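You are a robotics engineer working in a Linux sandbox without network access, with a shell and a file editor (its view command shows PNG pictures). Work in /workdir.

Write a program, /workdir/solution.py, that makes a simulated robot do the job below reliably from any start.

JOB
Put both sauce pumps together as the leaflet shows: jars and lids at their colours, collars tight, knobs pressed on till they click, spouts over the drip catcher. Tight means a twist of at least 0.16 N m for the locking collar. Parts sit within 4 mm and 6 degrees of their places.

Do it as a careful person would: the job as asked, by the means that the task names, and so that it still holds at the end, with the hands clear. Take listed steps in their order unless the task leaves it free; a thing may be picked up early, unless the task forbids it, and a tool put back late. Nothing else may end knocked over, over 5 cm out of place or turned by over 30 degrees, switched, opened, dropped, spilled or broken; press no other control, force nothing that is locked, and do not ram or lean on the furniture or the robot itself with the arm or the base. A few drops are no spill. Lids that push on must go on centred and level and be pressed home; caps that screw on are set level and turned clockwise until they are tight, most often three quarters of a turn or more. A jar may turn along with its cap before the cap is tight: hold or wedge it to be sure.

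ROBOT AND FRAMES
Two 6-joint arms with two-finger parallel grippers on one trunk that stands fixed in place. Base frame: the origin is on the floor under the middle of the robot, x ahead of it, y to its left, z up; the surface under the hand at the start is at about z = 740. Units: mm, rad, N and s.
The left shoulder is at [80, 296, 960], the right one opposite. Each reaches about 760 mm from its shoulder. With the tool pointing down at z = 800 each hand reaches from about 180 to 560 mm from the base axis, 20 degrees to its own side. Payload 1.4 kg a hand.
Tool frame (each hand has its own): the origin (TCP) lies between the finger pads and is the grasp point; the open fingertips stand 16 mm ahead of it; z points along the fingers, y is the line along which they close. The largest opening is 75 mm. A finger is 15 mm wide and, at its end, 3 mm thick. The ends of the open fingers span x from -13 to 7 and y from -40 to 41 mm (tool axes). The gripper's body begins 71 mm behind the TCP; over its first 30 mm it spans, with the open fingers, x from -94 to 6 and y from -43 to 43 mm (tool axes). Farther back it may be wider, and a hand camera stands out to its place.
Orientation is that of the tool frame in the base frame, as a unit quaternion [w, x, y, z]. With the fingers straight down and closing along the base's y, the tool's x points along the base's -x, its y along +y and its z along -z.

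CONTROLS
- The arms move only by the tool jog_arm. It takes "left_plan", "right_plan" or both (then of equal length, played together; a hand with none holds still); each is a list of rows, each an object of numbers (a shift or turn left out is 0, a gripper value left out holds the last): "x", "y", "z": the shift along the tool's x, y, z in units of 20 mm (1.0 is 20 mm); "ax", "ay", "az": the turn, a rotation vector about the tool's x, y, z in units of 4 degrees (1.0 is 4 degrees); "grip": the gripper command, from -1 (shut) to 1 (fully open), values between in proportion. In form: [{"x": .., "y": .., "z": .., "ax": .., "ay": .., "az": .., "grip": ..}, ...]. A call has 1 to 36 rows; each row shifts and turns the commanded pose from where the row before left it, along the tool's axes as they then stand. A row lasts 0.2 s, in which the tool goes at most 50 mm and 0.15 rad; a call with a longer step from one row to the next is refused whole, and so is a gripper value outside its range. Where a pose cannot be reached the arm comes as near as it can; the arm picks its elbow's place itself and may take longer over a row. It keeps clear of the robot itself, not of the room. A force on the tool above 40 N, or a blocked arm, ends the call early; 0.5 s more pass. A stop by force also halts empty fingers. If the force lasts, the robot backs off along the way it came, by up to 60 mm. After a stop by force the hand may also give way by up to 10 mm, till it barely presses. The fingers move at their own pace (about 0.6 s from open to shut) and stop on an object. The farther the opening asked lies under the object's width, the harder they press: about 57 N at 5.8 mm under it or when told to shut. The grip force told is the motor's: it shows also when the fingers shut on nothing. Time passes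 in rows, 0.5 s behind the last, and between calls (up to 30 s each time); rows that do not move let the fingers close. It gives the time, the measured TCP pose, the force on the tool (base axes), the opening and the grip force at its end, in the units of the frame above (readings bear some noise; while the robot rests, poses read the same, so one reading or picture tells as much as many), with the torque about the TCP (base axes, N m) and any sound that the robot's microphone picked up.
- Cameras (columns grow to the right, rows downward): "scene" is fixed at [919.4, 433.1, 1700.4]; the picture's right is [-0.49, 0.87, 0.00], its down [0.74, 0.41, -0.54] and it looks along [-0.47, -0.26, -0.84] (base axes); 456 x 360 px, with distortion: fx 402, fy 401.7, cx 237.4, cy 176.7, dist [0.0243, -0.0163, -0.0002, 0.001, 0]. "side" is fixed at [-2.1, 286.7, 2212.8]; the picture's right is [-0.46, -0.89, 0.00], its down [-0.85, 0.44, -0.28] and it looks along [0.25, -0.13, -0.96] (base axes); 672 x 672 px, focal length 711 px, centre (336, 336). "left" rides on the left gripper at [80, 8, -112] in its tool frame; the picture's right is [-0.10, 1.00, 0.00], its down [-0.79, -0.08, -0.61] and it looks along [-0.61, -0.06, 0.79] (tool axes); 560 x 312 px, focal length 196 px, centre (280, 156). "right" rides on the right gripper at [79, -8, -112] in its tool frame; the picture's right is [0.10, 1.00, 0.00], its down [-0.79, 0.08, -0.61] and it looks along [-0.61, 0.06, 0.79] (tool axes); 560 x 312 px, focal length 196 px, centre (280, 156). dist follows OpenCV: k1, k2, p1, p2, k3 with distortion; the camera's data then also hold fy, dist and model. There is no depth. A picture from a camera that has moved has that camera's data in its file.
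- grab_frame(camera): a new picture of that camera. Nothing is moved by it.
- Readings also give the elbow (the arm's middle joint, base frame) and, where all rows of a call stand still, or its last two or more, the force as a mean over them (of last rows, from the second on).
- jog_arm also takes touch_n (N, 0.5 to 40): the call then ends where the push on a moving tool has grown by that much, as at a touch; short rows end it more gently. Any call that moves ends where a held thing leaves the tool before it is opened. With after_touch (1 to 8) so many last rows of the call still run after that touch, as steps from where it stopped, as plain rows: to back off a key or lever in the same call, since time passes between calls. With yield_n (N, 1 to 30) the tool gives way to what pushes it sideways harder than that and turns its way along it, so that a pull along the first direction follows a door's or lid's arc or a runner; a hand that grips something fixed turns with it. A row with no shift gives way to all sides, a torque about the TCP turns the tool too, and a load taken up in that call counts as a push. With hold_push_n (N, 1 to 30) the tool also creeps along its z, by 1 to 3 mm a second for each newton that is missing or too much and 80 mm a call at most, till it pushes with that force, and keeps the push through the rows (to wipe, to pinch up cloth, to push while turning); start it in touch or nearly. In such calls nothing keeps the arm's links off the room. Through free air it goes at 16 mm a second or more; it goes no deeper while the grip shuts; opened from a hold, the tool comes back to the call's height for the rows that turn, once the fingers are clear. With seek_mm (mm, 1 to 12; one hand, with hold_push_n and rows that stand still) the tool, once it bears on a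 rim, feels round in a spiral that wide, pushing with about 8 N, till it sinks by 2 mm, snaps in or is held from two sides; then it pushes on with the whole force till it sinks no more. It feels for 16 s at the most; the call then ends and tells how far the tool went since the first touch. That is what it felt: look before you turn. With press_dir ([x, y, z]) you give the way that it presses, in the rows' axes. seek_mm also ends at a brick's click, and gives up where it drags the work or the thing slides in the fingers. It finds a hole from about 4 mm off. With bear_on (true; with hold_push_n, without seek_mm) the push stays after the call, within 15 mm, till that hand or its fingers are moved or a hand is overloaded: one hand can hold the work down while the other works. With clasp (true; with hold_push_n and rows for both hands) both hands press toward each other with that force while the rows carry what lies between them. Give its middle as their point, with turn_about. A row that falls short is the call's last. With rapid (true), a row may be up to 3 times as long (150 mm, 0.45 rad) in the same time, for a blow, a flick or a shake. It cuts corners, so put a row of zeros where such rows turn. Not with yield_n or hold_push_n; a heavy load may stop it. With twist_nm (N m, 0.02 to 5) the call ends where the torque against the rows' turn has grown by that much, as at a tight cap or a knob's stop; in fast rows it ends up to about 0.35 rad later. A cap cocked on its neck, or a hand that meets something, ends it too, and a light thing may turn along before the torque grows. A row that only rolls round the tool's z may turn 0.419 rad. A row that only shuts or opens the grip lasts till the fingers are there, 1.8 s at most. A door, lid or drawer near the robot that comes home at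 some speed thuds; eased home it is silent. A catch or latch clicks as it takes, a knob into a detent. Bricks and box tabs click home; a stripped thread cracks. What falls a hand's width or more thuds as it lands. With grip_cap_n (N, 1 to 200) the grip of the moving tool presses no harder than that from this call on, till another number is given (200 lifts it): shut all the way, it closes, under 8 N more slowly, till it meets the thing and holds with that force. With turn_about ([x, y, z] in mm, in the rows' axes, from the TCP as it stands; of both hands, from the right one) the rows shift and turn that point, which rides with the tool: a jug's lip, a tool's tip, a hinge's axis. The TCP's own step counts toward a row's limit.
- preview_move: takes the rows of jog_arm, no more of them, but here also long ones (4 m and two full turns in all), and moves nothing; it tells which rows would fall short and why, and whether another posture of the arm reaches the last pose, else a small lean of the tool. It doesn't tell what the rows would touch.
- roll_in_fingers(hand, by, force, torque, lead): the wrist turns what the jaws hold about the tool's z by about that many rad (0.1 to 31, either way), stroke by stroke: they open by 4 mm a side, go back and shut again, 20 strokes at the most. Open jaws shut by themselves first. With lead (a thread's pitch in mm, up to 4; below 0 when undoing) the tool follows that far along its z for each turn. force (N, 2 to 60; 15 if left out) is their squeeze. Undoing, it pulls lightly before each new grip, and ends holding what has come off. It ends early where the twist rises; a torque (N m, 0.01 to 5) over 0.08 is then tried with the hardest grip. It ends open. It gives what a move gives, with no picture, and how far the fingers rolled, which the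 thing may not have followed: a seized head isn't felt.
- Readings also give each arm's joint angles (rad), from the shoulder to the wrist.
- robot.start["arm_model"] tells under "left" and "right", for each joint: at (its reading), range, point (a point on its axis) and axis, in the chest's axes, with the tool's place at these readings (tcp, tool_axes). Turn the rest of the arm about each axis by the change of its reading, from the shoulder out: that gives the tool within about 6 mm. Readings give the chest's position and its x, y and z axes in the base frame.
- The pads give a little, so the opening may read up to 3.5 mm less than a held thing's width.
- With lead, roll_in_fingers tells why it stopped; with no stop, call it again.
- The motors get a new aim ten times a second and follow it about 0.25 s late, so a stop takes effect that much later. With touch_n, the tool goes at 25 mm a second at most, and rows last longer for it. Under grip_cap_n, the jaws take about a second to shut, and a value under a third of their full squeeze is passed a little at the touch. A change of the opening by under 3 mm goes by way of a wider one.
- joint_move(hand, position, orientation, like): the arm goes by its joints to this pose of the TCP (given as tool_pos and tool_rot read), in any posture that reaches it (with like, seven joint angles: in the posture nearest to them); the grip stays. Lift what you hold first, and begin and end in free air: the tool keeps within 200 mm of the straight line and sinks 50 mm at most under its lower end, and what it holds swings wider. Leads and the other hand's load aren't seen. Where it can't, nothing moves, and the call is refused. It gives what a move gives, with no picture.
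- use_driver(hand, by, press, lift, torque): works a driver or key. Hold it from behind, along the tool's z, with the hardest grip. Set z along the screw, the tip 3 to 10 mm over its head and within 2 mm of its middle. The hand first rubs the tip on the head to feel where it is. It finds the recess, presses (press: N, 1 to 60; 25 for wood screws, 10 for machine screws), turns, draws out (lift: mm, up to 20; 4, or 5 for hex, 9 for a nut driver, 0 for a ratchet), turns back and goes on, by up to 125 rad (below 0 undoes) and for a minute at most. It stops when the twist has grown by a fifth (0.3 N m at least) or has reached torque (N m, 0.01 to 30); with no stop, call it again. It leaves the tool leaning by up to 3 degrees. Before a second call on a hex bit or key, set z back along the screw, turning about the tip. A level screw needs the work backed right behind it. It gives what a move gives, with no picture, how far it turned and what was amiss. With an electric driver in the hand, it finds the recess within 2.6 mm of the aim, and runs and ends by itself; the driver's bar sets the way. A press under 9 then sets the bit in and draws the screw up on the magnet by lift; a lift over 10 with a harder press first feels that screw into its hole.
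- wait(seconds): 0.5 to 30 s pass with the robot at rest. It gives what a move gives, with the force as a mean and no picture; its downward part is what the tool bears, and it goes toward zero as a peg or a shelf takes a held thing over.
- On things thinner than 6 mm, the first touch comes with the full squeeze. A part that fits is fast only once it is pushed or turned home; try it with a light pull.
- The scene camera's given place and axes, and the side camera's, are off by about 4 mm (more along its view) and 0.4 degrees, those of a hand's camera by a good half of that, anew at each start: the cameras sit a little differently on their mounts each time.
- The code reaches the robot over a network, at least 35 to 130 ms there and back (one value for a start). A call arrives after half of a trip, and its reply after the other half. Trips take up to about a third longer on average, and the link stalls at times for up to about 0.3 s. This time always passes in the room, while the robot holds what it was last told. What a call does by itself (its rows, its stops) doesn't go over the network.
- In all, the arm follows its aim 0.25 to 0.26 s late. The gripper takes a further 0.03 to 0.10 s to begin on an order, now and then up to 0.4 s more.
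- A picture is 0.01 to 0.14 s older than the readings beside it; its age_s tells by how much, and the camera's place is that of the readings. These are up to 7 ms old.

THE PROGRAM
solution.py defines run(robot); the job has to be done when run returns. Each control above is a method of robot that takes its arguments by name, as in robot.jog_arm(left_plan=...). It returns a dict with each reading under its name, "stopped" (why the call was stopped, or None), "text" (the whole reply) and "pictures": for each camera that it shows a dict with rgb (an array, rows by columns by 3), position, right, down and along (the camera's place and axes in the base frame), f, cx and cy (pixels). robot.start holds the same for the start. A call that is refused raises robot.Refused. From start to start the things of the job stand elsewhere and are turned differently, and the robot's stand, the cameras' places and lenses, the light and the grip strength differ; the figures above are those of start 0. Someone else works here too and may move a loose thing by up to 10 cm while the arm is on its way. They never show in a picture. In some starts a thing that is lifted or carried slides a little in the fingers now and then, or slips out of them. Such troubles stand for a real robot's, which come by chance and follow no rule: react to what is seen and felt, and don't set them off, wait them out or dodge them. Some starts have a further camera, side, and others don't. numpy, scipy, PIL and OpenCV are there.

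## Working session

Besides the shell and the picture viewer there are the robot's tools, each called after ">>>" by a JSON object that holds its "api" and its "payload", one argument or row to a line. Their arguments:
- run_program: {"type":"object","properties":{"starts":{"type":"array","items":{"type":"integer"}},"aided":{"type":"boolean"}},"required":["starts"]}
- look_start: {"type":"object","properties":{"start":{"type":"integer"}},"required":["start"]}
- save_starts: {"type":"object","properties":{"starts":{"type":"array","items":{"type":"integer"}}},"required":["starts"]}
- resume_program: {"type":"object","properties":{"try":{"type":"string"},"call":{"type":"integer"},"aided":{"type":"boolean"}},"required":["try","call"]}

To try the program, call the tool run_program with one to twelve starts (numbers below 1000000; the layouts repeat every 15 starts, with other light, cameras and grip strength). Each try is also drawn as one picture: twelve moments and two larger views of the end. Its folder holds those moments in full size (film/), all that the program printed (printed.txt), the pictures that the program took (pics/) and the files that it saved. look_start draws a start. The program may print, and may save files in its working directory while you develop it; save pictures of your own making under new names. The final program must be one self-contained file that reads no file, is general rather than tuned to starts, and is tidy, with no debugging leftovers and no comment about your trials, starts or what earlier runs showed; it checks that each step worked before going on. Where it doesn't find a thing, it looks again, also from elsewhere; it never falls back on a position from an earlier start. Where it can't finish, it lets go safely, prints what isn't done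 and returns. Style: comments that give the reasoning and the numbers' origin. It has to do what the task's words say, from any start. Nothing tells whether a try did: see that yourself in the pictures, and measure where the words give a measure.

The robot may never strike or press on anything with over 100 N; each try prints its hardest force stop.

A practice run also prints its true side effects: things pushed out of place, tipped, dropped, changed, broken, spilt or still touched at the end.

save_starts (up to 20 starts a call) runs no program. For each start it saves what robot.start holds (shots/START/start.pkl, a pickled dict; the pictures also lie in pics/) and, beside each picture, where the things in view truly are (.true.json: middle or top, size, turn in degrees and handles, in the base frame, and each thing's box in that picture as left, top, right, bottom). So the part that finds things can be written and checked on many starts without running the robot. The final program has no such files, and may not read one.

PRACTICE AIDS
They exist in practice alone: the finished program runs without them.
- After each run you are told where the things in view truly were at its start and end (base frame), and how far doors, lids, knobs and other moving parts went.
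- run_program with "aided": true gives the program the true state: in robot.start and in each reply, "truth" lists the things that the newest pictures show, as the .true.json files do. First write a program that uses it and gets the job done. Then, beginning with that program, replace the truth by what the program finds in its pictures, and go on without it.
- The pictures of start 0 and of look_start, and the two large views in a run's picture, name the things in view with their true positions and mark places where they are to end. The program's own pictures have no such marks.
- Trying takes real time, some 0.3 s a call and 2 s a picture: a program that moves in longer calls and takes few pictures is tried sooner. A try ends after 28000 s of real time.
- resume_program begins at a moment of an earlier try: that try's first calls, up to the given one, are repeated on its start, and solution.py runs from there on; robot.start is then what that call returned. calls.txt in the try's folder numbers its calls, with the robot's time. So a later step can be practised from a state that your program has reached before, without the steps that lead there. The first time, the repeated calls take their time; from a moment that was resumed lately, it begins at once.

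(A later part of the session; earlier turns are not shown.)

```bash
cd /workdir; ls; cat src/ORDER; wc -l src/*.py; cat build.py; ls tools; ls runs | tail -20
```

```text
build.py
dev.json
exp
pics
runs
shots
solution.py
src
start0
tools
view
kin filter shape view hand arm parts grips world find plan seats skills job
   194 src/arm.py
    87 src/dev.py
    42 src/explore_lib.py
    81 src/filter.py
   216 src/find.py
    79 src/grips.py
    86 src/hand.py
    81 src/job.py
   195 src/kin.py
    86 src/parts.py
   345 src/plan.py
    59 src/seats.py
   140 src/shape.py
   368 src/skills.py
   290 src/view.py
   192 src/world.py
    42 src/x1.py
    69 src/x2.py
    59 src/x3.py
  2711 total
#!/usr/bin/env python3
"""build.py final | build.py key=value ... (dev build; values are json)"""
import sys,json,re
src=''.join(open(f'/workdir/src/{f}.py').read() for f in open('/workdir/src/ORDER').read().split())
if sys.argv[1:]==['final']:
    src=''.join(l for l in src.splitlines(True) if not re.match(r'\s*(note|mark|trace)\(',l))
else:
    src="import os\nos.environ['OMP_NUM_THREADS']=os.environ['OPENBLAS_NUM_THREADS']='1'\n"+src+open('/workdir/src/dev.py').read()
    json.dump({k:json.loads(v) for k,v in (a.split('=',1) for a in sys.argv[1:])},open('/workdir/dev.json','w'))
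compile(src,'solution.py','exec'); open('/workdir/solution.py','w').write(src); print(len(src.splitlines()),'lines')
b0.py
bun0.py
bun1.py
bun2.py
bun3.py
bun4.py
cand.py
det0.py
det1.py
detall.sh
dims.py
err.py
fing0.py
fing1.py
fing2.py
kin0.py
l.sh
lag.py
lg.sh
lib.py
looks.py
ortho.py
plan0.py
plan1.py
refine.py
reg0.py
replay.py
room0.py
rt0.py
sheet.py
showdet.py
sp1.py
state.py
stiff.py
sub.py
t_fit.py
t_kin.py
two.sh
zoom.py
zoomdet.py
010_start6
011_start6
012_start6
013_start6
014_start6
015_start6
016_start6
017_start6
018_start6
019_start6
020_start6
021_start6
022_start6
023_start6
024_start0
024_start1
024_start2
024_start3
024_start5
024_start7
```

```bash
cd /workdir; cat src/kin.py src/filter.py src/shape.py
```

```text
import math
import numpy as np
import cv2

UP = np.array([0.0, 0.0, 1.0])


def unit(v):
    v = np.asarray(v, float)
    return v / np.linalg.norm(v)


def rot(vector):
    """Rotation matrix of a rotation vector (rad)."""
    return cv2.Rodrigues(np.asarray(vector, float).reshape(3))[0]


def rotvec(R):
    """Rotation vector (rad) of a rotation matrix."""
    w = np.array([R[2, 1] - R[1, 2], R[0, 2] - R[2, 0], R[1, 0] - R[0, 1]]) / 2
    s = np.linalg.norm(w)
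    if s < 1e-3 and np.trace(R) > 1:
        return w
    return cv2.Rodrigues(np.ascontiguousarray(R))[0].ravel()


def rot_x(deg):
    return rot([math.radians(deg), 0, 0])


def rot_y(deg):
    return rot([0, math.radians(deg), 0])


def rot_z(deg):
    return rot([0, 0, math.radians(deg)])


def frame(p=(0, 0, 0), R=None):
    """4 x 4 pose from a position and a rotation matrix."""
    T = np.eye(4)
    T[:3, 3] = p
    if R is not None:
        T[:3, :3] = R
    return T


def inv(T):
    return frame(-T[:3, :3].T @ T[:3, 3], T[:3, :3].T)


def apply(T, points):
    return np.asarray(points, float) @ T[:3, :3].T + T[:3, 3]


def shifted(T, v):
    return frame(T[:3, 3] + v, T[:3, :3])


def nudge(T, step):
    """The pose T shifted (mm) and turned (rad) along its own axes."""
    return T @ frame(step[:3], rot(step[3:]))


def gap(A, B):
    """The step for which nudge(A, step) is B."""
    D = inv(A) @ B
    return np.concatenate([D[:3, 3], rotvec(D[:3, :3])])


def length(step):
    """The size of a step in mm; a turn counts as at the arm's usual 340 mm a rad."""
    return max(np.linalg.norm(step[:3]), 340 * np.linalg.norm(step[3:]))


def adjoint(T):
    """Takes a small step along the axes of T to the same step along the axes that T is given in."""
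    R = T[:3, :3]
    A = np.zeros((6, 6))
    A[:3, :3] = A[3:, 3:] = R
    A[:3, 3:] = np.cross(T[:3, 3], R.T).T
    return A


def between(A, B, part):
    """The pose that part of the way from A to B."""
    return nudge(A, gap(A, B) * part)


def nearest_rotation(M):
    U, _, Vt = np.linalg.svd(M)
    return U @ np.diag([1, 1, np.linalg.det(U @ Vt)]) @ Vt


def quat_to_matrix(q):
    w, x, y, z = unit(q)
    return np.array([[1 - 2 * (y * y + z * z), 2 * (x * y - w * z), 2 * (x * z + w * y)],
                     [2 * (x * y + w * z), 1 - 2 * (x * x + z * z), 2 * (y * z - w * x)],
                     [2 * (x * z - w * y), 2 * (y * z + w * x), 1 - 2 * (x * x + y * y)]])


def matrix_to_quat(R):
    v = rotvec(R)
    a = np.linalg.norm(v)
    return [math.cos(a / 2), *(v * (math.sin(a / 2) / a if a > 1e-9 else 0.5))]


def wrap(deg):
    return (deg + 180) % 360 - 180


DOWN = np.diag([-1.0, 1.0, -1.0])  # fingers straight down, camera on the robot's side

# Link lengths read off robot.start["arm_model"]; both arms are alike, and angles are used in the left arm's sense.
SIDE = {'left': 1.0, 'right': -1.0}
SHOULDER_OFF, UPPER, FORE, FORE_BEND = 20.0, 264.0, math.hypot(245, 60), math.atan2(60, 245)
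WRIST, TCP_IN_WRIST = 74.0, np.array([44.0, 0.0, 166.3])
Q_LOW = np.array([-2.58, -1.536, 0.035, -1.536, 0.035, -2.059])
Q_HIGH = np.array([2.58, 2.059, 3.054, 1.536, 3.107, 2.059])


def arm_base(hand):
    return np.array([60.0, 300.0 * SIDE[hand], 960.0])


def forward(hand, q):
    """Tool pose at the six joint angles, and a point and the axis of each joint."""
    c, s = math.cos(q[0]), math.sin(q[0])
    out, side = np.array([c, -s, 0.0]), np.array([s, c, 0.0])
    base = arm_base(hand)
    shoulder = base + SHOULDER_OFF * out
    elbow = shoulder + UPPER * (math.sin(q[1]) * out + math.cos(q[1]) * UP)
    a = q[1] + q[2] - math.pi / 2 - FORE_BEND
    knuckle = elbow + FORE * (math.cos(a) * out - math.sin(a) * UP)
    pitch = q[1] + q[2] + q[3] - math.pi
    down = -math.sin(pitch) * out - math.cos(pitch) * UP
    ahead = math.cos(pitch) * out - math.sin(pitch) * UP
    wrist = knuckle + WRIST * down
    b = q[4] - math.pi / 2
    z = math.cos(b) * down + math.sin(b) * side
    y0 = math.cos(b) * side - math.sin(b) * down
    x = -math.cos(q[5]) * ahead - math.sin(q[5]) * y0
    y = math.cos(q[5]) * y0 - math.sin(q[5]) * ahead
    R = np.array([x, y, z]).T
    return (frame(wrist + R @ TCP_IN_WRIST, R), np.array([base, shoulder, elbow, knuckle, wrist, wrist]),
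            np.array([-UP, side, side, side, ahead, -z]))


def inverse(hand, T):
    """Joint angles (elbow up) for a tool pose, or for a stack of them. Too far a pose gets the stretched arm."""
    x, y, z = T[..., :3, 0], T[..., :3, 1], T[..., :3, 2]
    w = T[..., :3, 3] - TCP_IN_WRIST[0] * x - TCP_IN_WRIST[2] * z - arm_base(hand)
    q0 = -np.arctan2(w[..., 1], w[..., 0])
    c, s = np.cos(q0), np.sin(q0)
    pitch = np.arctan2(s * z[..., 1] - c * z[..., 0], -z[..., 2])
    b = np.arcsin(np.clip(s * z[..., 0] + c * z[..., 1], -1, 1))
    r = np.hypot(w[..., 0], w[..., 1]) - SHOULDER_OFF + WRIST * np.sin(pitch)
    h = w[..., 2] + WRIST * np.cos(pitch)
    d = np.clip(np.hypot(r, h), 30, UPPER + FORE - 1e-6)
    q1 = np.arctan2(r, h) - np.arccos((UPPER ** 2 + d * d - FORE ** 2) / (2 * UPPER * d))
    q2 = math.pi + FORE_BEND - np.arccos((UPPER ** 2 + FORE ** 2 - d * d) / (2 * UPPER * FORE))
    ahead = np.stack([np.cos(pitch) * c, -np.cos(pitch) * s, -np.sin(pitch)], -1)
    q5 = np.arctan2(-(ahead * y).sum(-1), -(ahead * x).sum(-1))
    return np.stack([q0, q1, q2, pitch + math.pi - q1 - q2, b + math.pi / 2, q5], -1)


def joint_room(q):
    """Angle (rad) left to the nearest joint stop or to the stretched elbow; negative where out of reach."""
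    return np.minimum(np.minimum(q - Q_LOW, Q_HIGH - q).min(-1), (q[..., 2] - FORE_BEND - 0.25) / 2)


def swing(hand, A, B, pace=44.0):
    """Tool poses from A to B with the joints turning evenly, no farther apart than a row can go."""
    a, b = inverse(hand, A), inverse(hand, B)
    poses = [forward(hand, a + (b - a) * k / 8)[0] for k in range(9)]
    n = math.ceil(8 * max(length(gap(P, Q)) for P, Q in zip(poses, poses[1:])) / pace - 0.01)
    return [forward(hand, a + (b - a) * (k + 1) / n)[0] for k in range(n)]


def tool_jacobian(hand, q):
    """How the tool shifts and turns, along its own axes, with each joint."""
    T, points, axes = forward(hand, q)
    return np.hstack([np.cross(axes, T[:3, 3] - points) @ T[:3, :3], axes @ T[:3, :3]]).T


def gravity_torque(hand, q):
    """Torque (N m) of the links' weight about each joint, from rough masses (kg) at the links' middles."""
    T, points, axes = forward(hand, q)
    masses = [((points[2] + points[3]) / 2, 1.0, 3), (points[4], 0.8, 4), (apply(T, [-40, 0, -100]), 0.9, 6),
              ((points[1] + points[2]) / 2, 1.2, 2)]
    torque = np.zeros(6)
    for at, mass, joints in masses:
        arm = at - points[:joints]
        torque[:joints] += 9.8e-3 * mass * (axes[:joints, 1] * arm[:, 0] - axes[:joints, 0] * arm[:, 1])
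    return torque


# ---------------------------------------------------------------- keeping track of what is uncertain

class Node:
    """A pose that is refined by nudges along its own axes."""

    def __init__(self, T):
        self.T = T

    def correct(self, step):
        self.T = nudge(self.T, step)


ORIGIN = Node(np.eye(4))


def variances(mm, deg):
    """Covariance of a nudge from its spreads; each is one number or three."""
    return np.diag(np.concatenate([np.ones(3) * mm, np.ones(3) * np.radians(deg)]) ** 2 + 1e-10)


class Filter:
    """One Kalman filter over the arms' errors, the cameras' mounts, the pictures' poses and the things' poses. As it
    knows how their errors go together, a look at the work makes the hand's place against that work exact, even
    though neither is known well in the room. An error is written as terms: pairs of a member and a matrix."""

    def __init__(self):
        self.index, self.P = {}, np.zeros((0, 0))

    def matrix(self, terms, size=6):
        J = np.zeros((size, len(self.P)))
        for member, D in terms:
            if member in self.index:
                J[:, self.index[member]] += D
        return J

    def put(self, member, terms, noise):
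        """From now on the member's error is that of the terms, plus fresh noise."""
        J = self.matrix(terms, len(noise))
        shared = J @ self.P
        own = shared @ J.T + noise
        if member not in self.index:
            self.index[member] = len(self.P) + np.arange(len(noise))
            self.P = np.pad(self.P, (0, len(noise)))
        at = self.index[member]
        self.P[at, :J.shape[1]], self.P[:J.shape[1], at] = shared, shared.T
        self.P[np.ix_(at, at)] = (own + own.T) / 2

    def loosen(self, member, noise):
        self.put(member, [(member, np.eye(len(noise)))], noise)

    def drop(self, member):
        keep = np.ones(len(self.P), bool)
        keep[self.index.pop(member, [])] = False
        self.P = self.P[np.ix_(keep, keep)]
        self.index = {m: np.cumsum(keep)[at] - 1 for m, at in self.index.items()}

    def covariance(self, terms):
        J = self.matrix(terms)
        C = J @ self.P @ J.T
        return (C + C.T) / 2 + variances(0.01, 0.003)

    def relation(self, a, b):
        """The pose of node b in the frame of node a, and its covariance."""
        T = inv(a.T) @ b.T
        return T, self.covariance([(b, np.eye(6)), (a, -adjoint(inv(T)))])

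    def observe(self, a, b, T, information, pull=np.zeros(6)):
        """Takes in that b has the pose T in the frame of a. It is done thrice over, as the first steps are large."""
        step = np.zeros(len(self.P))
        for _ in range(3):
            A, B = [nudge(n.T, step[self.index[n]]) if n in self.index else n.T for n in (a, b)]
            J = self.matrix([(b, np.eye(6)), (a, -adjoint(inv(B) @ A))])
            shared = self.P @ J.T
            gain = shared @ np.linalg.inv(np.eye(6) + information @ J @ shared)
            step = gain @ (information @ (gap(inv(A) @ B, T) + J @ step) + pull)
        self.P -= gain @ information @ shared.T
        self.P = (self.P + self.P.T) / 2
        for member, at in self.index.items():
            member.correct(step[at])


# ---------------------------------------------------------------- shapes

def prism(x, y, half_x, half_y, z0, z1, corner=0.0):
    """An upright box with rounded corners."""
    return (x, y, half_x, half_y, z0, z1, corner)


def disc(x, y, radius, z0, z1):
    return prism(x, y, radius, radius, z0, z1, radius)


def prism_distance(prisms, p):
    """Signed distance of the points p to the nearest of the prisms."""
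    x, y, hx, hy, z0, z1, r = prisms.T[:, :, None]
    dx, dy = np.abs(p[:, 0] - x) - (hx - r), np.abs(p[:, 1] - y) - (hy - r)
    side = np.hypot(np.maximum(dx, 0), np.maximum(dy, 0)) + np.minimum(np.maximum(dx, dy), 0) - r
    dz = np.maximum(z0 - p[:, 2], p[:, 2] - z1)
    return (np.hypot(np.maximum(side, 0), np.maximum(dz, 0)) + np.minimum(np.maximum(side, dz), 0)).min(0)


def bar_distance(p, a, b, radius):
    a, b = np.asarray(a, float), np.asarray(b, float)
    t = np.clip((p - a) @ (b - a) / max((b - a) @ (b - a), 1e-9), 0, 1)
    return np.linalg.norm(p - a - t[:, None] * (b - a), axis=1) - radius


def spread(a, b, step):
    """Evenly spaced points between a and b, short of both ends."""
    a, b = np.array(a, float), np.array(b, float)
    n = max(1, round(np.linalg.norm(b - a) / step))
    return a + (b - a) * ((np.arange(n) + 0.5) / n)[:, None]


class Shape:
    """A part as prisms less hollows, plus round bars. It gives distances (for sight lines and for the room that the
    hand needs) and the edges that a camera can see of it."""

    def __init__(self, solid, hollow=(), bars=(), lines=(), step=2.0, slack=0.0, core=None, tube=None):
        self.core, self.tube = core, tube  # further cues for a fit, see Core and Gleam
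        self.slack = slack  # mm by which its seen edges may stray, as on a coil of wire
        self.solid = np.array(solid, float).reshape(-1, 7)
        self.hollow = np.array(hollow, float).reshape(-1, 7) + [0, 0, 0, 0, -0.01, 0.01, 0]
        # A hollow that reaches a face is cut well through it.
        for h in self.hollow:
            for k, way in ((4, -1), (5, 1)):
                if prism_distance(self.solid, np.array([[h[0] + h[2] - 0.1, h[1], h[k] + 0.3 * way]]))[0] > 0:
                    h[k] += 60 * way
        self.bars = [(np.array(a, float), np.array(b, float), r) for a, b, r in bars]
        rows = []  # point, direction, radius: an edge has radius 0, else the point is on the axis of something round

        def line(a, b, radius=0.0):
            rows.extend([*p, *unit(np.subtract(b, a)), radius] for p in spread(a, b, step))

        for x, y, hx, hy, z0, z1, r in list(solid) + list(hollow):
            corners = [(x + sx * (hx - r), y + sy * (hy - r)) for sx, sy in ((1, 1), (-1, 1), (-1, -1), (1, -1))]
            for k, c in enumerate(corners):
                if k == 0 or hx > r:
                    line((*c, z0), (*c, z1), r)
                n, out = corners[(k + 1) % 4], r * rot_z(90 * k + 90)[:2, 0]
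                for z in (z0, z1):
                    if c != n:
                        line((*(c + out), z), (*(n + out), z))
                    if r:
                        for a in spread([k * math.pi / 2], [(k + 1) * math.pi / 2], min(step / r, 0.3))[:, 0]:
                            rows.append([c[0] + r * math.cos(a), c[1] + r * math.sin(a), z, -math.sin(a), math.cos(a), 0, 0])
        rows = [row for row in rows if row[6] or all(bar_distance(np.array([row[:3]]), *bar)[0] > 0.05 for bar in self.bars)]
        for a, b, r in self.bars:
            if (a != b).any():
                line(a, b, r)
        for a, b in lines:
            line(a, b)
        self.rows = np.array(rows, float).reshape(-1, 7)
        ends = [(x + s * hx, y + s * hy, z) for x, y, hx, hy, z0, z1, r in solid for s, z in ((-1, z0), (1, z1))]
        ends += [p + s * r for a, b, r in self.bars for p in (a, b) for s in (-1, 1)]
        self.low, self.high = np.min(ends, 0), np.max(ends, 0)
        self.middle, self.radius = (self.low + self.high) / 2, np.linalg.norm(self.high - self.low) / 2

    def distance(self, p):
        d = prism_distance(self.solid, p) if len(self.solid) else np.full(len(p), 1e3)
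        if len(self.hollow):
            d = np.maximum(d, -prism_distance(self.hollow, p))
        for bar in self.bars:
            d = np.minimum(d, bar_distance(p, *bar))
        return d

    def surface(self, step):
        """Points all over its surface, about step apart: those of a grid that lie near, drawn on to it."""
        axes = [np.linspace(a - 0.1, b + 0.1, math.ceil((b - a) / step) + 1) for a, b in zip(self.low, self.high)]
        p = np.stack(np.meshgrid(*axes), -1).reshape(-1, 3)
        p = p[np.abs(self.distance(p)) < 0.6 * step]
        slope = np.stack([self.distance(p + e) - self.distance(p - e) for e in 0.05 * np.eye(3)], 1)
        p = p - self.distance(p)[:, None] * slope / (np.linalg.norm(slope, axis=1, keepdims=True) + 1e-9)
        p = np.vstack([p, self.rows[self.rows[:, 6] == 0, :3]])
        return p[np.abs(self.distance(p)) < 0.5]

    def blocks(self, p, eye, margin=-0.25):
        """Which of the points p it hides from the eye; the rays are walked in steps of the free distance."""
        ray = eye - p
        length = np.linalg.norm(ray, axis=1)
        ray = ray / length[:, None]
        safe = np.where(np.abs(ray) < 1e-9, 1e-9, ray)
        a, b = (self.low - 3 - p) / safe, (self.high + 3 - p) / safe
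        t, end = np.maximum(np.minimum(a, b).max(1), 0.8), np.minimum(np.maximum(a, b).min(1), length)
        hidden = np.zeros(len(p), bool)
        live = np.flatnonzero(t < end)
        while len(live):
            d = self.distance(p[live] + t[live, None] * ray[live]) - margin
            hidden[live[d < 0]] = True
            t[live] += np.maximum(d, 1.0 + 0.02 * t[live])
            live = live[(d >= 0) & (t[live] < end[live])]
        return hidden

    def outline(self, eye):
        """Points and directions of all edges, and of the outlines of round pieces as seen from the eye."""
        sharp, round_ = self.rows[self.rows[:, 6] == 0], self.rows[self.rows[:, 6] > 0]
        points, along = [sharp[:, :3]], [sharp[:, 3:6]]
        c, t, r = round_[:, :3], round_[:, 3:6], round_[:, 6:]
        to_eye = eye - c
        to_eye -= (to_eye * t).sum(1, keepdims=True) * t
        far = np.maximum(np.linalg.norm(to_eye, axis=1, keepdims=True), 1e-6)
        cos = np.minimum(r / far, 1)
        for s in (-1, 1):
            points.append(c + r * (cos * to_eye + s * np.sqrt(1 - cos ** 2) * np.cross(t, to_eye)) / far)
            along.append(t)
        for a, b, r in self.bars:
            if (a == b).all():
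                w, cos = unit(eye - a), r / np.linalg.norm(eye - a)
                u = unit(np.cross(w, [0.31, 0.83, 0.07]))
                angle = np.linspace(0, 2 * math.pi, 32, endpoint=False)[:, None]
                out = np.cos(angle) * u + np.sin(angle) * np.cross(w, u)
                points.append(a + r * (cos * w + math.sqrt(1 - cos ** 2) * out))
                along.append(np.cross(w, out))
        return np.vstack(points), np.vstack(along)

    def visible(self, points, eye):
        ok = np.abs(self.distance(points)) < 0.35
        ok[ok] = ~self.blocks(points[ok], eye)
        return ok
```

```bash
cd /workdir; cat src/view.py src/hand.py
```

```text
# ---------------------------------------------------------------- pictures and edge fitting

GAMMA = 1.5


def lookup(image, uv):
    """Bilinear samples of a float image at points of any array shape (..., 2)."""
    flat = np.ascontiguousarray(uv, np.float32).reshape(-1, uv.shape[-2], 2)
    out = cv2.remap(image, flat, None, cv2.INTER_LINEAR, borderMode=cv2.BORDER_REPLICATE)
    return out.reshape(uv.shape[:-1] + image.shape[2:])


def ramp(value, low, high):
    return np.clip((value - low) / (high - low), 0, 1).astype(np.float32)


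def camera_pose(data):
    return frame(data['position'], nearest_rotation(np.array([data['right'], data['down'], data['along']]).T))


class Picture(Node):
    """One picture of a hand camera, with its edges."""

    def __init__(self, data):
        self.rgb = np.asarray(data['rgb'])
        self.f = float(data['f'])
        self.centre = np.array([data['cx'] - 0.5, data['cy'] - 0.5])  # pixel indices count from the first one's middle
        super().__init__(camera_pose(data))
        self.height, self.width = self.rgb.shape[:2]
        self.covered = np.zeros(self.rgb.shape[:2], bool)
        # Edges are placed on the light's own scale, where blur is even-handed, and then scaled by the brightness
        # round about, so that the edges of black parts count as well.
        level = self.rgb.astype(np.float32) / 128 + 0.03
        tone = cv2.GaussianBlur(level ** GAMMA, (0, 0), 0.6)
        gain = 64 / GAMMA * cv2.GaussianBlur(tone, (0, 0), 4) ** (0.5 / GAMMA - 1)
        self.gx = cv2.Scharr(tone, cv2.CV_32F, 1, 0, scale=1 / 32) * gain
        self.gy = cv2.Scharr(tone, cv2.CV_32F, 0, 1, scale=1 / 32) * gain
        self.fields, self.tints = {}, {}

    def project(self, p):
        return p[..., :2] / np.maximum(p[..., 2:], 1.0) * self.f + self.centre

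    def rays(self, uv):
        xy = (np.asarray(uv, float) - self.centre) / self.f
        return np.concatenate([xy, np.ones(xy.shape[:-1] + (1,))], -1)

    def shows(self, p, border=2):
        uv = self.project(p)
        ok = (p[:, 2] > 20) & (uv.min(1) > border) & (uv[:, 0] < self.width - 1 - border) & (uv[:, 1] < self.height - 1 - border)
        at = np.rint(uv[ok]).astype(int)
        ok[ok] = ~self.covered[at[:, 1], at[:, 0]]
        return ok

    def field(self, blur):
        """Thin edges as (cos, sin) of twice their normal's angle. Clutter of all directions averages to zero in it."""
        if not self.fields:
            xx, yy, xy = [(a * b).sum(2) / 3 for a, b in ((self.gx, self.gx), (self.gy, self.gy), (self.gx, self.gy))]
            strength = np.sqrt(xx + yy)
            thin = np.maximum(strength - cv2.GaussianBlur(strength, (0, 0), 1.6) - 0.15, 0)
            scale = thin / (thin + 1.2) / (xx + yy + 1e-6) * ~self.covered
            self.fields[0] = np.dstack([(xx - yy) * scale, 2 * xy * scale]).astype(np.float32)
        if blur not in self.fields:
            self.fields[blur] = cv2.GaussianBlur(self.fields[0], (0, 0), blur) * np.float32(math.hypot(1, blur / 0.8))
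        return self.fields[blur]

    def tint(self, name, blur=0):
        """How much each pixel has a tint, from 0 to 1. Steel and white parts are like the table in hue, so 'grey' is
        whatever is busy or black, and 'bright' is a narrow band that is lighter than what lies round it."""
        tints = self.tints
        if not tints:
            r, g, b = cv2.GaussianBlur(self.rgb, (0, 0), 0.8).astype(np.float32).transpose(2, 0, 1) + 8
            top = np.maximum(np.maximum(r, g), b)
            tints['red', 0] = ramp((r - np.maximum(g, b)) / top, 0.3, 0.5)
            tints['yellow', 0] = ramp((np.minimum(r, g) - b) / top, 0.3, 0.45)
            tints['green', 0] = ramp((g - r) / top, 0.15, 0.27) * ramp((g - b) / top, -0.1, -0.03)
            plain = 1 - cv2.dilate(np.maximum(tints['red', 0], tints['yellow', 0]), np.ones((5, 5)))
            tints['black', 0] = ramp(top / np.percentile(top[~self.covered], 55), 0.72, 0.5) * plain
            # The green channel is used, where the mat is about as light as the table.
            busy = cv2.GaussianBlur(np.hypot(self.gx[..., 1], self.gy[..., 1]), (0, 0), 1.5)
            tints['grey', 0] = np.maximum(ramp(busy, 1.3, 4) * plain, tints['black', 0])
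            floor = cv2.morphologyEx(g, cv2.MORPH_OPEN, cv2.getStructuringElement(cv2.MORPH_ELLIPSE, (13, 13)))
            tints['bright', 0] = ramp(g / floor, 1.05, 1.6) * plain
        if (name, blur) not in tints:
            tints[name, blur] = cv2.GaussianBlur(tints[name, 0], (0, 0), blur)
        return tints[name, blur]


class Edges:
    """The edges of a shape that a picture should show if the shape has the pose T in the camera's frame."""

    def __init__(self, picture, shape, T, others=(), most=500):
        self.picture = picture
        eye = inv(T)[:3, 3]
        p, t = shape.outline(eye)
        ok = picture.shows(apply(T, p))
        ok[ok] = shape.visible(p[ok], eye)
        for other, U in others:
            if ok.any():
                ok[ok] = ~other.blocks(apply(inv(U) @ T, p[ok]), inv(U)[:3, 3], 0.3)
        self.index = np.flatnonzero(ok)
        self.slack = shape.slack * picture.f / np.linalg.norm(eye)
        if len(self.index) > most:
            self.index = self.index[np.linspace(0, len(self.index) - 1, most).astype(int)]
        self.p, self.t = p[self.index], t[self.index]
        self.place(T)

    def place(self, T):
        """Sets the pixels, their normals, their weights and how they move with a nudge of T."""
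        pic, R = self.picture, T[:3, :3]
        c = apply(T, self.p)
        z = np.maximum(c[:, 2], 1.0)
        D = np.zeros((len(c), 2, 3))
        D[:, 0, 0] = D[:, 1, 1] = pic.f / z
        D[:, :, 2] = -pic.f * c[:, :2] / z[:, None] ** 2
        D = D @ R
        self.uv = pic.project(c)
        self.J = np.concatenate([D, np.cross(self.p[:, None, :], D)], 2)
        d = np.einsum('nij,nj->ni', D, self.t)
        length = np.linalg.norm(d, axis=1) + 1e-9
        self.normal = np.stack([-d[:, 1], d[:, 0]], 1) / length[:, None]
        self.across = np.einsum('ni,nij->nj', self.normal, self.J)
        self.weight = np.minimum(length * z / pic.f, 1.0)  # an edge seen end-on counts for little
        self.double = np.stack([self.normal[:, 0] ** 2 - self.normal[:, 1] ** 2, 2 * self.normal.prod(1)], 1)

    def moved(self, steps):
        return (np.float32(steps) @ np.float32(self.J.reshape(-1, 6).T)).reshape(len(steps), -1, 2) + np.float32(self.uv)

    def scores(self, steps, blur):
        """Summed agreement with the picture's edges after each of the nudges."""
        seen = lookup(self.picture.field(blur), self.moved(steps))
        return seen.reshape(len(steps), -1) @ (self.double * self.weight[:, None]).ravel().astype(np.float32)

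    def territory(self):
        """How far each point may look to either side before an edge belongs to a parallel neighbour."""
        n, uv = self.normal.astype(np.float32), self.uv.astype(np.float32)
        t = n[:, ::-1] * np.float32([1, -1])
        across, along = n @ uv.T - (n * uv).sum(1)[:, None], t @ uv.T - (t * uv).sum(1)[:, None]
        near = (np.abs(along) < np.minimum(3 * np.abs(across), 4)) & (np.abs(n @ n.T) > 0.9) & (np.abs(across) > 0.8)
        return (np.where(near & (across < 0), across / 2, -99).max(1), np.where(near & (across > 0), across / 2, 99).min(1))

    def match(self, reach, territory=None):
        """For each point the offset (pixels along its normal) of the best edge within reach, and that edge's worth."""
        s = np.arange(-reach - 1, reach + 1.01, 0.5)
        at = self.uv[:, None, :] + s[None, :, None] * self.normal[:, None, :]
        gx, gy = lookup(self.picture.gx, at), lookup(self.picture.gy, at)
        nx, ny = self.normal[:, 0, None, None], self.normal[:, 1, None, None]
        across = np.sqrt(((gx * nx + gy * ny) ** 2).mean(2))
        whole = np.sqrt((gx * gx + gy * gy).mean(2)) + 1e-6
        mid = across[:, 1:-1]
        peak = (mid >= across[:, :-2]) & (mid > across[:, 2:])
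        if territory is not None:
            peak &= (s[1:-1] > territory[0][:, None] - 0.25) & (s[1:-1] < territory[1][:, None] + 0.25)
        worth = peak * mid ** 2 / (mid ** 2 + 6) * (mid / whole[:, 1:-1]) ** 6
        k = (worth * mid ** 0.3 * np.exp(-0.5 * (s[1:-1] / reach * 1.5) ** 2)).argmax(1)
        n = np.arange(len(k))
        a, b, c = across[n, k], across[n, k + 1], across[n, k + 2]
        return s[k + 1] + 0.25 * np.clip((a - c) / np.minimum(a - 2 * b + c, -1e-6), -1, 1), worth[n, k]


class Core(Edges):
    """Points inside a see-through shape, where the picture should be busy. They guide the search and no more."""

    tint = 'grey'

    def __init__(self, picture, points, along, T, others):
        ok = picture.shows(apply(T, points))
        for other, U in others:
            ok[ok] = ~other.blocks(apply(inv(U) @ T, points[ok]), inv(U)[:3, 3], 0.3)
        self.picture, self.p, self.t = picture, points[ok], along[ok]
        self.place(T)

    def scores(self, steps, blur):
        return lookup(self.picture.tint(self.tint, max(blur, 1.4)), self.moved(steps)) @ np.float32(self.weight)


class Gleam(Core):
    """The bright band along a polished tube. The tube's outline mirrors the table and is hard to see, but the
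    ceiling is mirrored where the surface faces half way between the eye and straight up."""

    tint = 'bright'

    def __init__(self, picture, points, along, radius, T, others):
        to_eye = inv(T)[:3, 3] - points
        up = (picture.T @ T)[2, :3]
        facing = to_eye / np.linalg.norm(to_eye, axis=1, keepdims=True) + up
        facing -= (facing * along).sum(1, keepdims=True) * along
        lit = (np.abs(along @ up) < 0.75) & (np.linalg.norm(facing, axis=1) > 0.3)
        points = points + radius * facing / (np.linalg.norm(facing, axis=1, keepdims=True) + 1e-9)
        super().__init__(picture, points[lit], along[lit], T, others)
        self.width = radius * picture.f / np.linalg.norm(to_eye, axis=1).mean()
        self.slack = 0.04 * self.width ** 2  # from close by the outline is the better guide

    def match(self, reach, territory=None):
        s = np.arange(-reach - 0.5, reach + 0.51, 0.5)
        wide = np.arange(-math.ceil(reach + 1.6 * self.width), math.ceil(reach + 1.6 * self.width) + 0.1, 0.5)
        light = lookup(np.float32(self.picture.rgb[..., 1]), self.uv[:, None] + wide[:, None] * self.normal[:, None]) + 8
        inner, outer = [np.exp(-0.5 * ((wide[:, None] - s) / (k * self.width)) ** 2) for k in (0.35, 0.9)]
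        rise = (light @ (inner / inner.sum(0))) / (light @ (outer / outer.sum(0))) - 1
        k, n = rise[:, 1:-1].argmax(1), np.arange(len(rise))
        a, b, c = rise[n, k], rise[n, k + 1], rise[n, k + 2]
        worth = (b >= np.maximum(a, c)) * ramp(b, 0.02, 0.12)
        return s[k + 1] + 0.25 * np.clip((a - c) / np.minimum(a - 2 * b + c, -1e-6), -1, 1), worth


def cues(picture, shape, T, others, most):
    """All that one picture should show of a shape."""
    found = [Edges(picture, shape, T, others, most // 2 if shape.tube else most)]
    if shape.tube:
        found.append(Gleam(picture, *shape.tube, T, others))
    if shape.core:
        found.append(Core(picture, *shape.core, T, others))
    return [cue for cue in found if len(cue.p) >= 10]


class Fit:
    """Where a shape is, from a guess T and that guess's covariance. A view is a picture, the pose of T's frame in
    that camera's frame, and the other shapes with their poses there."""

    def __init__(self, views, shape, T, covariance, draws=1500):
        self.views, self.shape = views, shape
        self.T, self.score, self.count = T, 0.0, 0.0
        self.guess, self.prior = T, np.linalg.inv(covariance)
        self.search(covariance, draws)
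        self.refine()

    def search(self, covariance, draws):
        """Coarse to fine: draw nudges, keep the best few, draw again round them, until they agree within a pixel."""
        root = np.linalg.cholesky(covariance)
        random = np.random.default_rng(0)
        for _ in range(2):
            most = 160 if len(self.views) == 1 else 90
            edges = [e for picture, C, others in self.views for e in cues(picture, self.shape, C @ self.T, others, most)]
            if not edges:
                return
            offset = gap(self.guess, self.T)
            steps = random.standard_normal((draws, 6)) @ root.T
            steps[0] = 0
            across = np.vstack([e.across for e in edges])
            for round_ in range(7):
                scatter = math.sqrt(np.mean((across @ np.cov(steps.T) * across).sum(1)))
                if scatter < 0.6:
                    break
                blur = 0.7 if scatter < 2.5 else 1.4 if scatter < 7 else 2.8
                total = steps + offset
                worth = agreement(edges, steps, blur) - 0.003 * ((total @ self.prior) * total).sum(1)
                best = steps[np.argsort(-worth)[:24]]
                width = 0.4 * np.linalg.cholesky(np.cov(best.T) + 0.01 * np.cov(steps.T) + 1e-4 * covariance)
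                steps = np.vstack([best, np.repeat(best, 16, 0) + random.standard_normal((384, 6)) @ width.T])
                if round_ >= 3:
                    steps = np.vstack([best[:1], best[0] + 0.7 * (steps - steps.mean(0))])
            self.T = nudge(self.T, steps[0])
            if np.abs(across @ steps[0]).max() < 6:
                return
            root, draws = root * 0.35, 400

    def refine(self):
        """Least squares on the nearest edges, with less and less patience for those far off."""
        most = 500 if len(self.views) == 1 else 250
        self.seen = [(cue, C) for picture, C, others in self.views
                     for cue in cues(picture, self.shape, C @ self.T, others, most) if type(cue) is not Core]
        if not self.seen:
            return
        territory = [e.territory() for e, _ in self.seen]
        slack = np.hstack([np.full(len(e.p), e.slack) for e, _ in self.seen])
        for reach in (2.5, 2, 1.5, 1.5, 1.5):
            off, worth = np.hstack([e.match(reach + round(2 * e.slack) / 2, t if reach < 2.5 else None)
                                    for (e, _), t in zip(self.seen, territory)])
            A, weight = np.vstack([e.across for e, _ in self.seen]), np.hstack([e.weight for e, _ in self.seen])
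            step = np.zeros(6)
            for _ in range(3):
                w = weight * worth / (1 + ((off - A @ step) / (0.4 * reach + 1.5 * slack)) ** 2) ** 2
                # Neighbouring points err alike (bevels, blur), so a whole part is trusted like 40 points of 0.5 pixel.
                w *= min(0.4, 40 * len(self.views) / max(w.sum(), 1)) / (0.5 + slack) ** 2
                H, g = (A.T * w) @ A, (A.T * w) @ off
                step = np.linalg.solve(H + self.prior, g - self.prior @ gap(self.guess, self.T))
            self.T = nudge(self.T, step)
            for e, C in self.seen:
                e.place(C @ self.T)
        self.information, self.pull = H, g - H @ step
        self.found = worth * np.exp(-0.5 * ((off - A @ step) / (0.8 + slack)) ** 2)
        self.count = float(weight.sum())
        self.score = float(weight @ self.found) / self.count
        self.surprise = math.sqrt(gap(self.guess, self.T) @ self.prior @ gap(self.guess, self.T))


def agreement(edges, steps, blur):
    """Mean agreement of several pictures' edges with the shape's after each of the nudges."""
    return sum(e.scores(steps, blur) for e in edges) / sum(e.weight.sum() for e in edges)


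# ---------------------------------------------------------------- the hand's own shape

# A finger in the tool's frame, traced in the hand camera's pictures: at each z its thickness and its far edge. Its
# near face is flat.
FINGER_Z = np.array([-57.0, -46, -36, -20, -4, 8, 14, 16])
FINGER_THICK = np.array([25.0, 23.3, 18.8, 11.8, 6.8, 5.0, 3.8, 3.2])
FINGER_FAR = np.array([-94.0, -92, -63, -39, -24, -16, -10.5, -8])
FINGER_NEAR, FINGER_TIP = 6.0, 16.0


def finger_points():
    """Points on one finger, from its pad outward, each with the room that it is to keep: little at the tip."""
    points = []
    for z in (16, 13, 9, 5, 0, -6, -13, -20, -28, -37, -46, -57, -66):
        far, thick, room = np.interp(z, FINGER_Z, FINGER_FAR), np.interp(z, FINGER_Z, FINGER_THICK), 1.2 + 0.06 * (16 - z)
        for x in np.linspace(far, FINGER_NEAR, math.ceil((FINGER_NEAR - far) / (3.5 + 0.09 * (16 - z))) + 1):
            points += [(x, y, z, room) for y in np.linspace(room, max(thick, room), 2 + (thick > 12))]
    return np.array(points)


def body_points():
    """The same for the gripper's body (a box), the motor, the camera and its stalk (round bars)."""
    box = np.stack(np.meshgrid(np.linspace(-92, 4, 9), np.linspace(-42, 42, 8), np.linspace(-100, -62, 4)), -1)
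    points = [(*p, 9) for p in box.reshape(-1, 3) if abs(p[0] + 44) > 45 or abs(p[1]) > 40 or p[2] > -63]
    for a, b, radius in (((-44, 0, -100), (-44, 0, -190), 44), ((86, -16, -120), (86, 16, -120), 37), ((80, 0, -127), (0, 0, -127), 22)):
        points += [(*p, radius) for p in spread(a, b, 15)]
    return np.array(points)


FINGER_POINTS, BODY_POINTS = finger_points(), body_points()
# The corners that come lowest when the tool is tilted, with their room.
HAND_CORNERS = np.array([(x, s * y, z, room) for s in (-1, 1) for x, y, z, room in (
    (6, 12, 16, 1.2), (-8, 12, 16, 1.2), (-16, 12, 8, 1.7), (-92, 42, -46, 5), (-92, 42, -62, 9), (86, 16, -120, 37))])


def hand_points(opening):
    """Points on the whole hand (tool axes), with their room in a fourth column."""
    finger = FINGER_POINTS + [0, opening / 2, 0, 0]
    return np.vstack([finger, finger * [1, -1, 1, 1], BODY_POINTS])


def finger_lines(opening):
    """The three edges of each finger that the camera sees: near outer, near inner and far inner."""
    near, inner = np.full(8, FINGER_NEAR), np.full(8, opening / 2 + 0.8)
    return np.array([[np.stack([x, side * y, FINGER_Z], 1) for x, y in
                      ((near, inner + FINGER_THICK - 1.6), (near, inner), (FINGER_FAR, inner))] for side in (-1, 1)])


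def hand_mask(picture, mount, opening):
    """The pixels that the hand itself covers."""
    mask = np.zeros((picture.height, picture.width), np.uint8)
    for finger in finger_lines(opening):
        uv = picture.project(apply(inv(mount), finger))
        for k in range(7):
            cv2.fillConvexPoly(mask, cv2.convexHull(np.rint(uv[:, k:k + 2].reshape(-1, 2) * 8).astype(np.int32)), 1, shift=3)
    rack = picture.project(apply(inv(mount), [(6, -68, -58), (6, 68, -58)]))
    cv2.fillConvexPoly(mask, np.int32([*rack, *(rack[::-1] + [0, picture.height])]), 1)
    return cv2.dilate(mask, np.ones((5, 5), np.uint8)) > 0


class Fingers:
    """The fingers' outline as a shape to fit: it tells where the camera truly sits on the hand."""

    slack, core, tube = 0.0, None, None

    def __init__(self, opening):
        # The edges that stand out against the room, as traced: (z, outer y beyond the pad) and (z, far x).
        outer = [(14, 3.0), (8, 4.2), (-4, 6.05), (-20, 11), (-36, 18), (-48, 23), (-57, 24.2)]
        far = [(13, -10.5), (6, -17), (-4, -23.9), (-16, -31.2), (-28, -39), (-40, -48)]
        pieces = []
        for s in (-1, 1):
            lines = [[(FINGER_NEAR, s * (opening / 2 + y), z) for z, y in outer],
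                     [(5.8, s * (opening / 2 + y), FINGER_TIP) for y in (1.3, 2.3)]]
            if opening > 25:
                lines.append([(x, s * (opening / 2 + 0.78), z) for z, x in far])
            pieces += [(np.array(a), np.array(b)) for line in lines for a, b in zip(line, line[1:])]
        self.points = np.array([a + (b - a) * (k + 0.5) / 4 for a, b in pieces for k in range(4)])
        self.along = np.array([unit(b - a) for a, b in pieces for _ in range(4)])

    def outline(self, eye):
        return self.points, self.along

    def visible(self, points, eye):
        return np.ones(len(points), bool)
```

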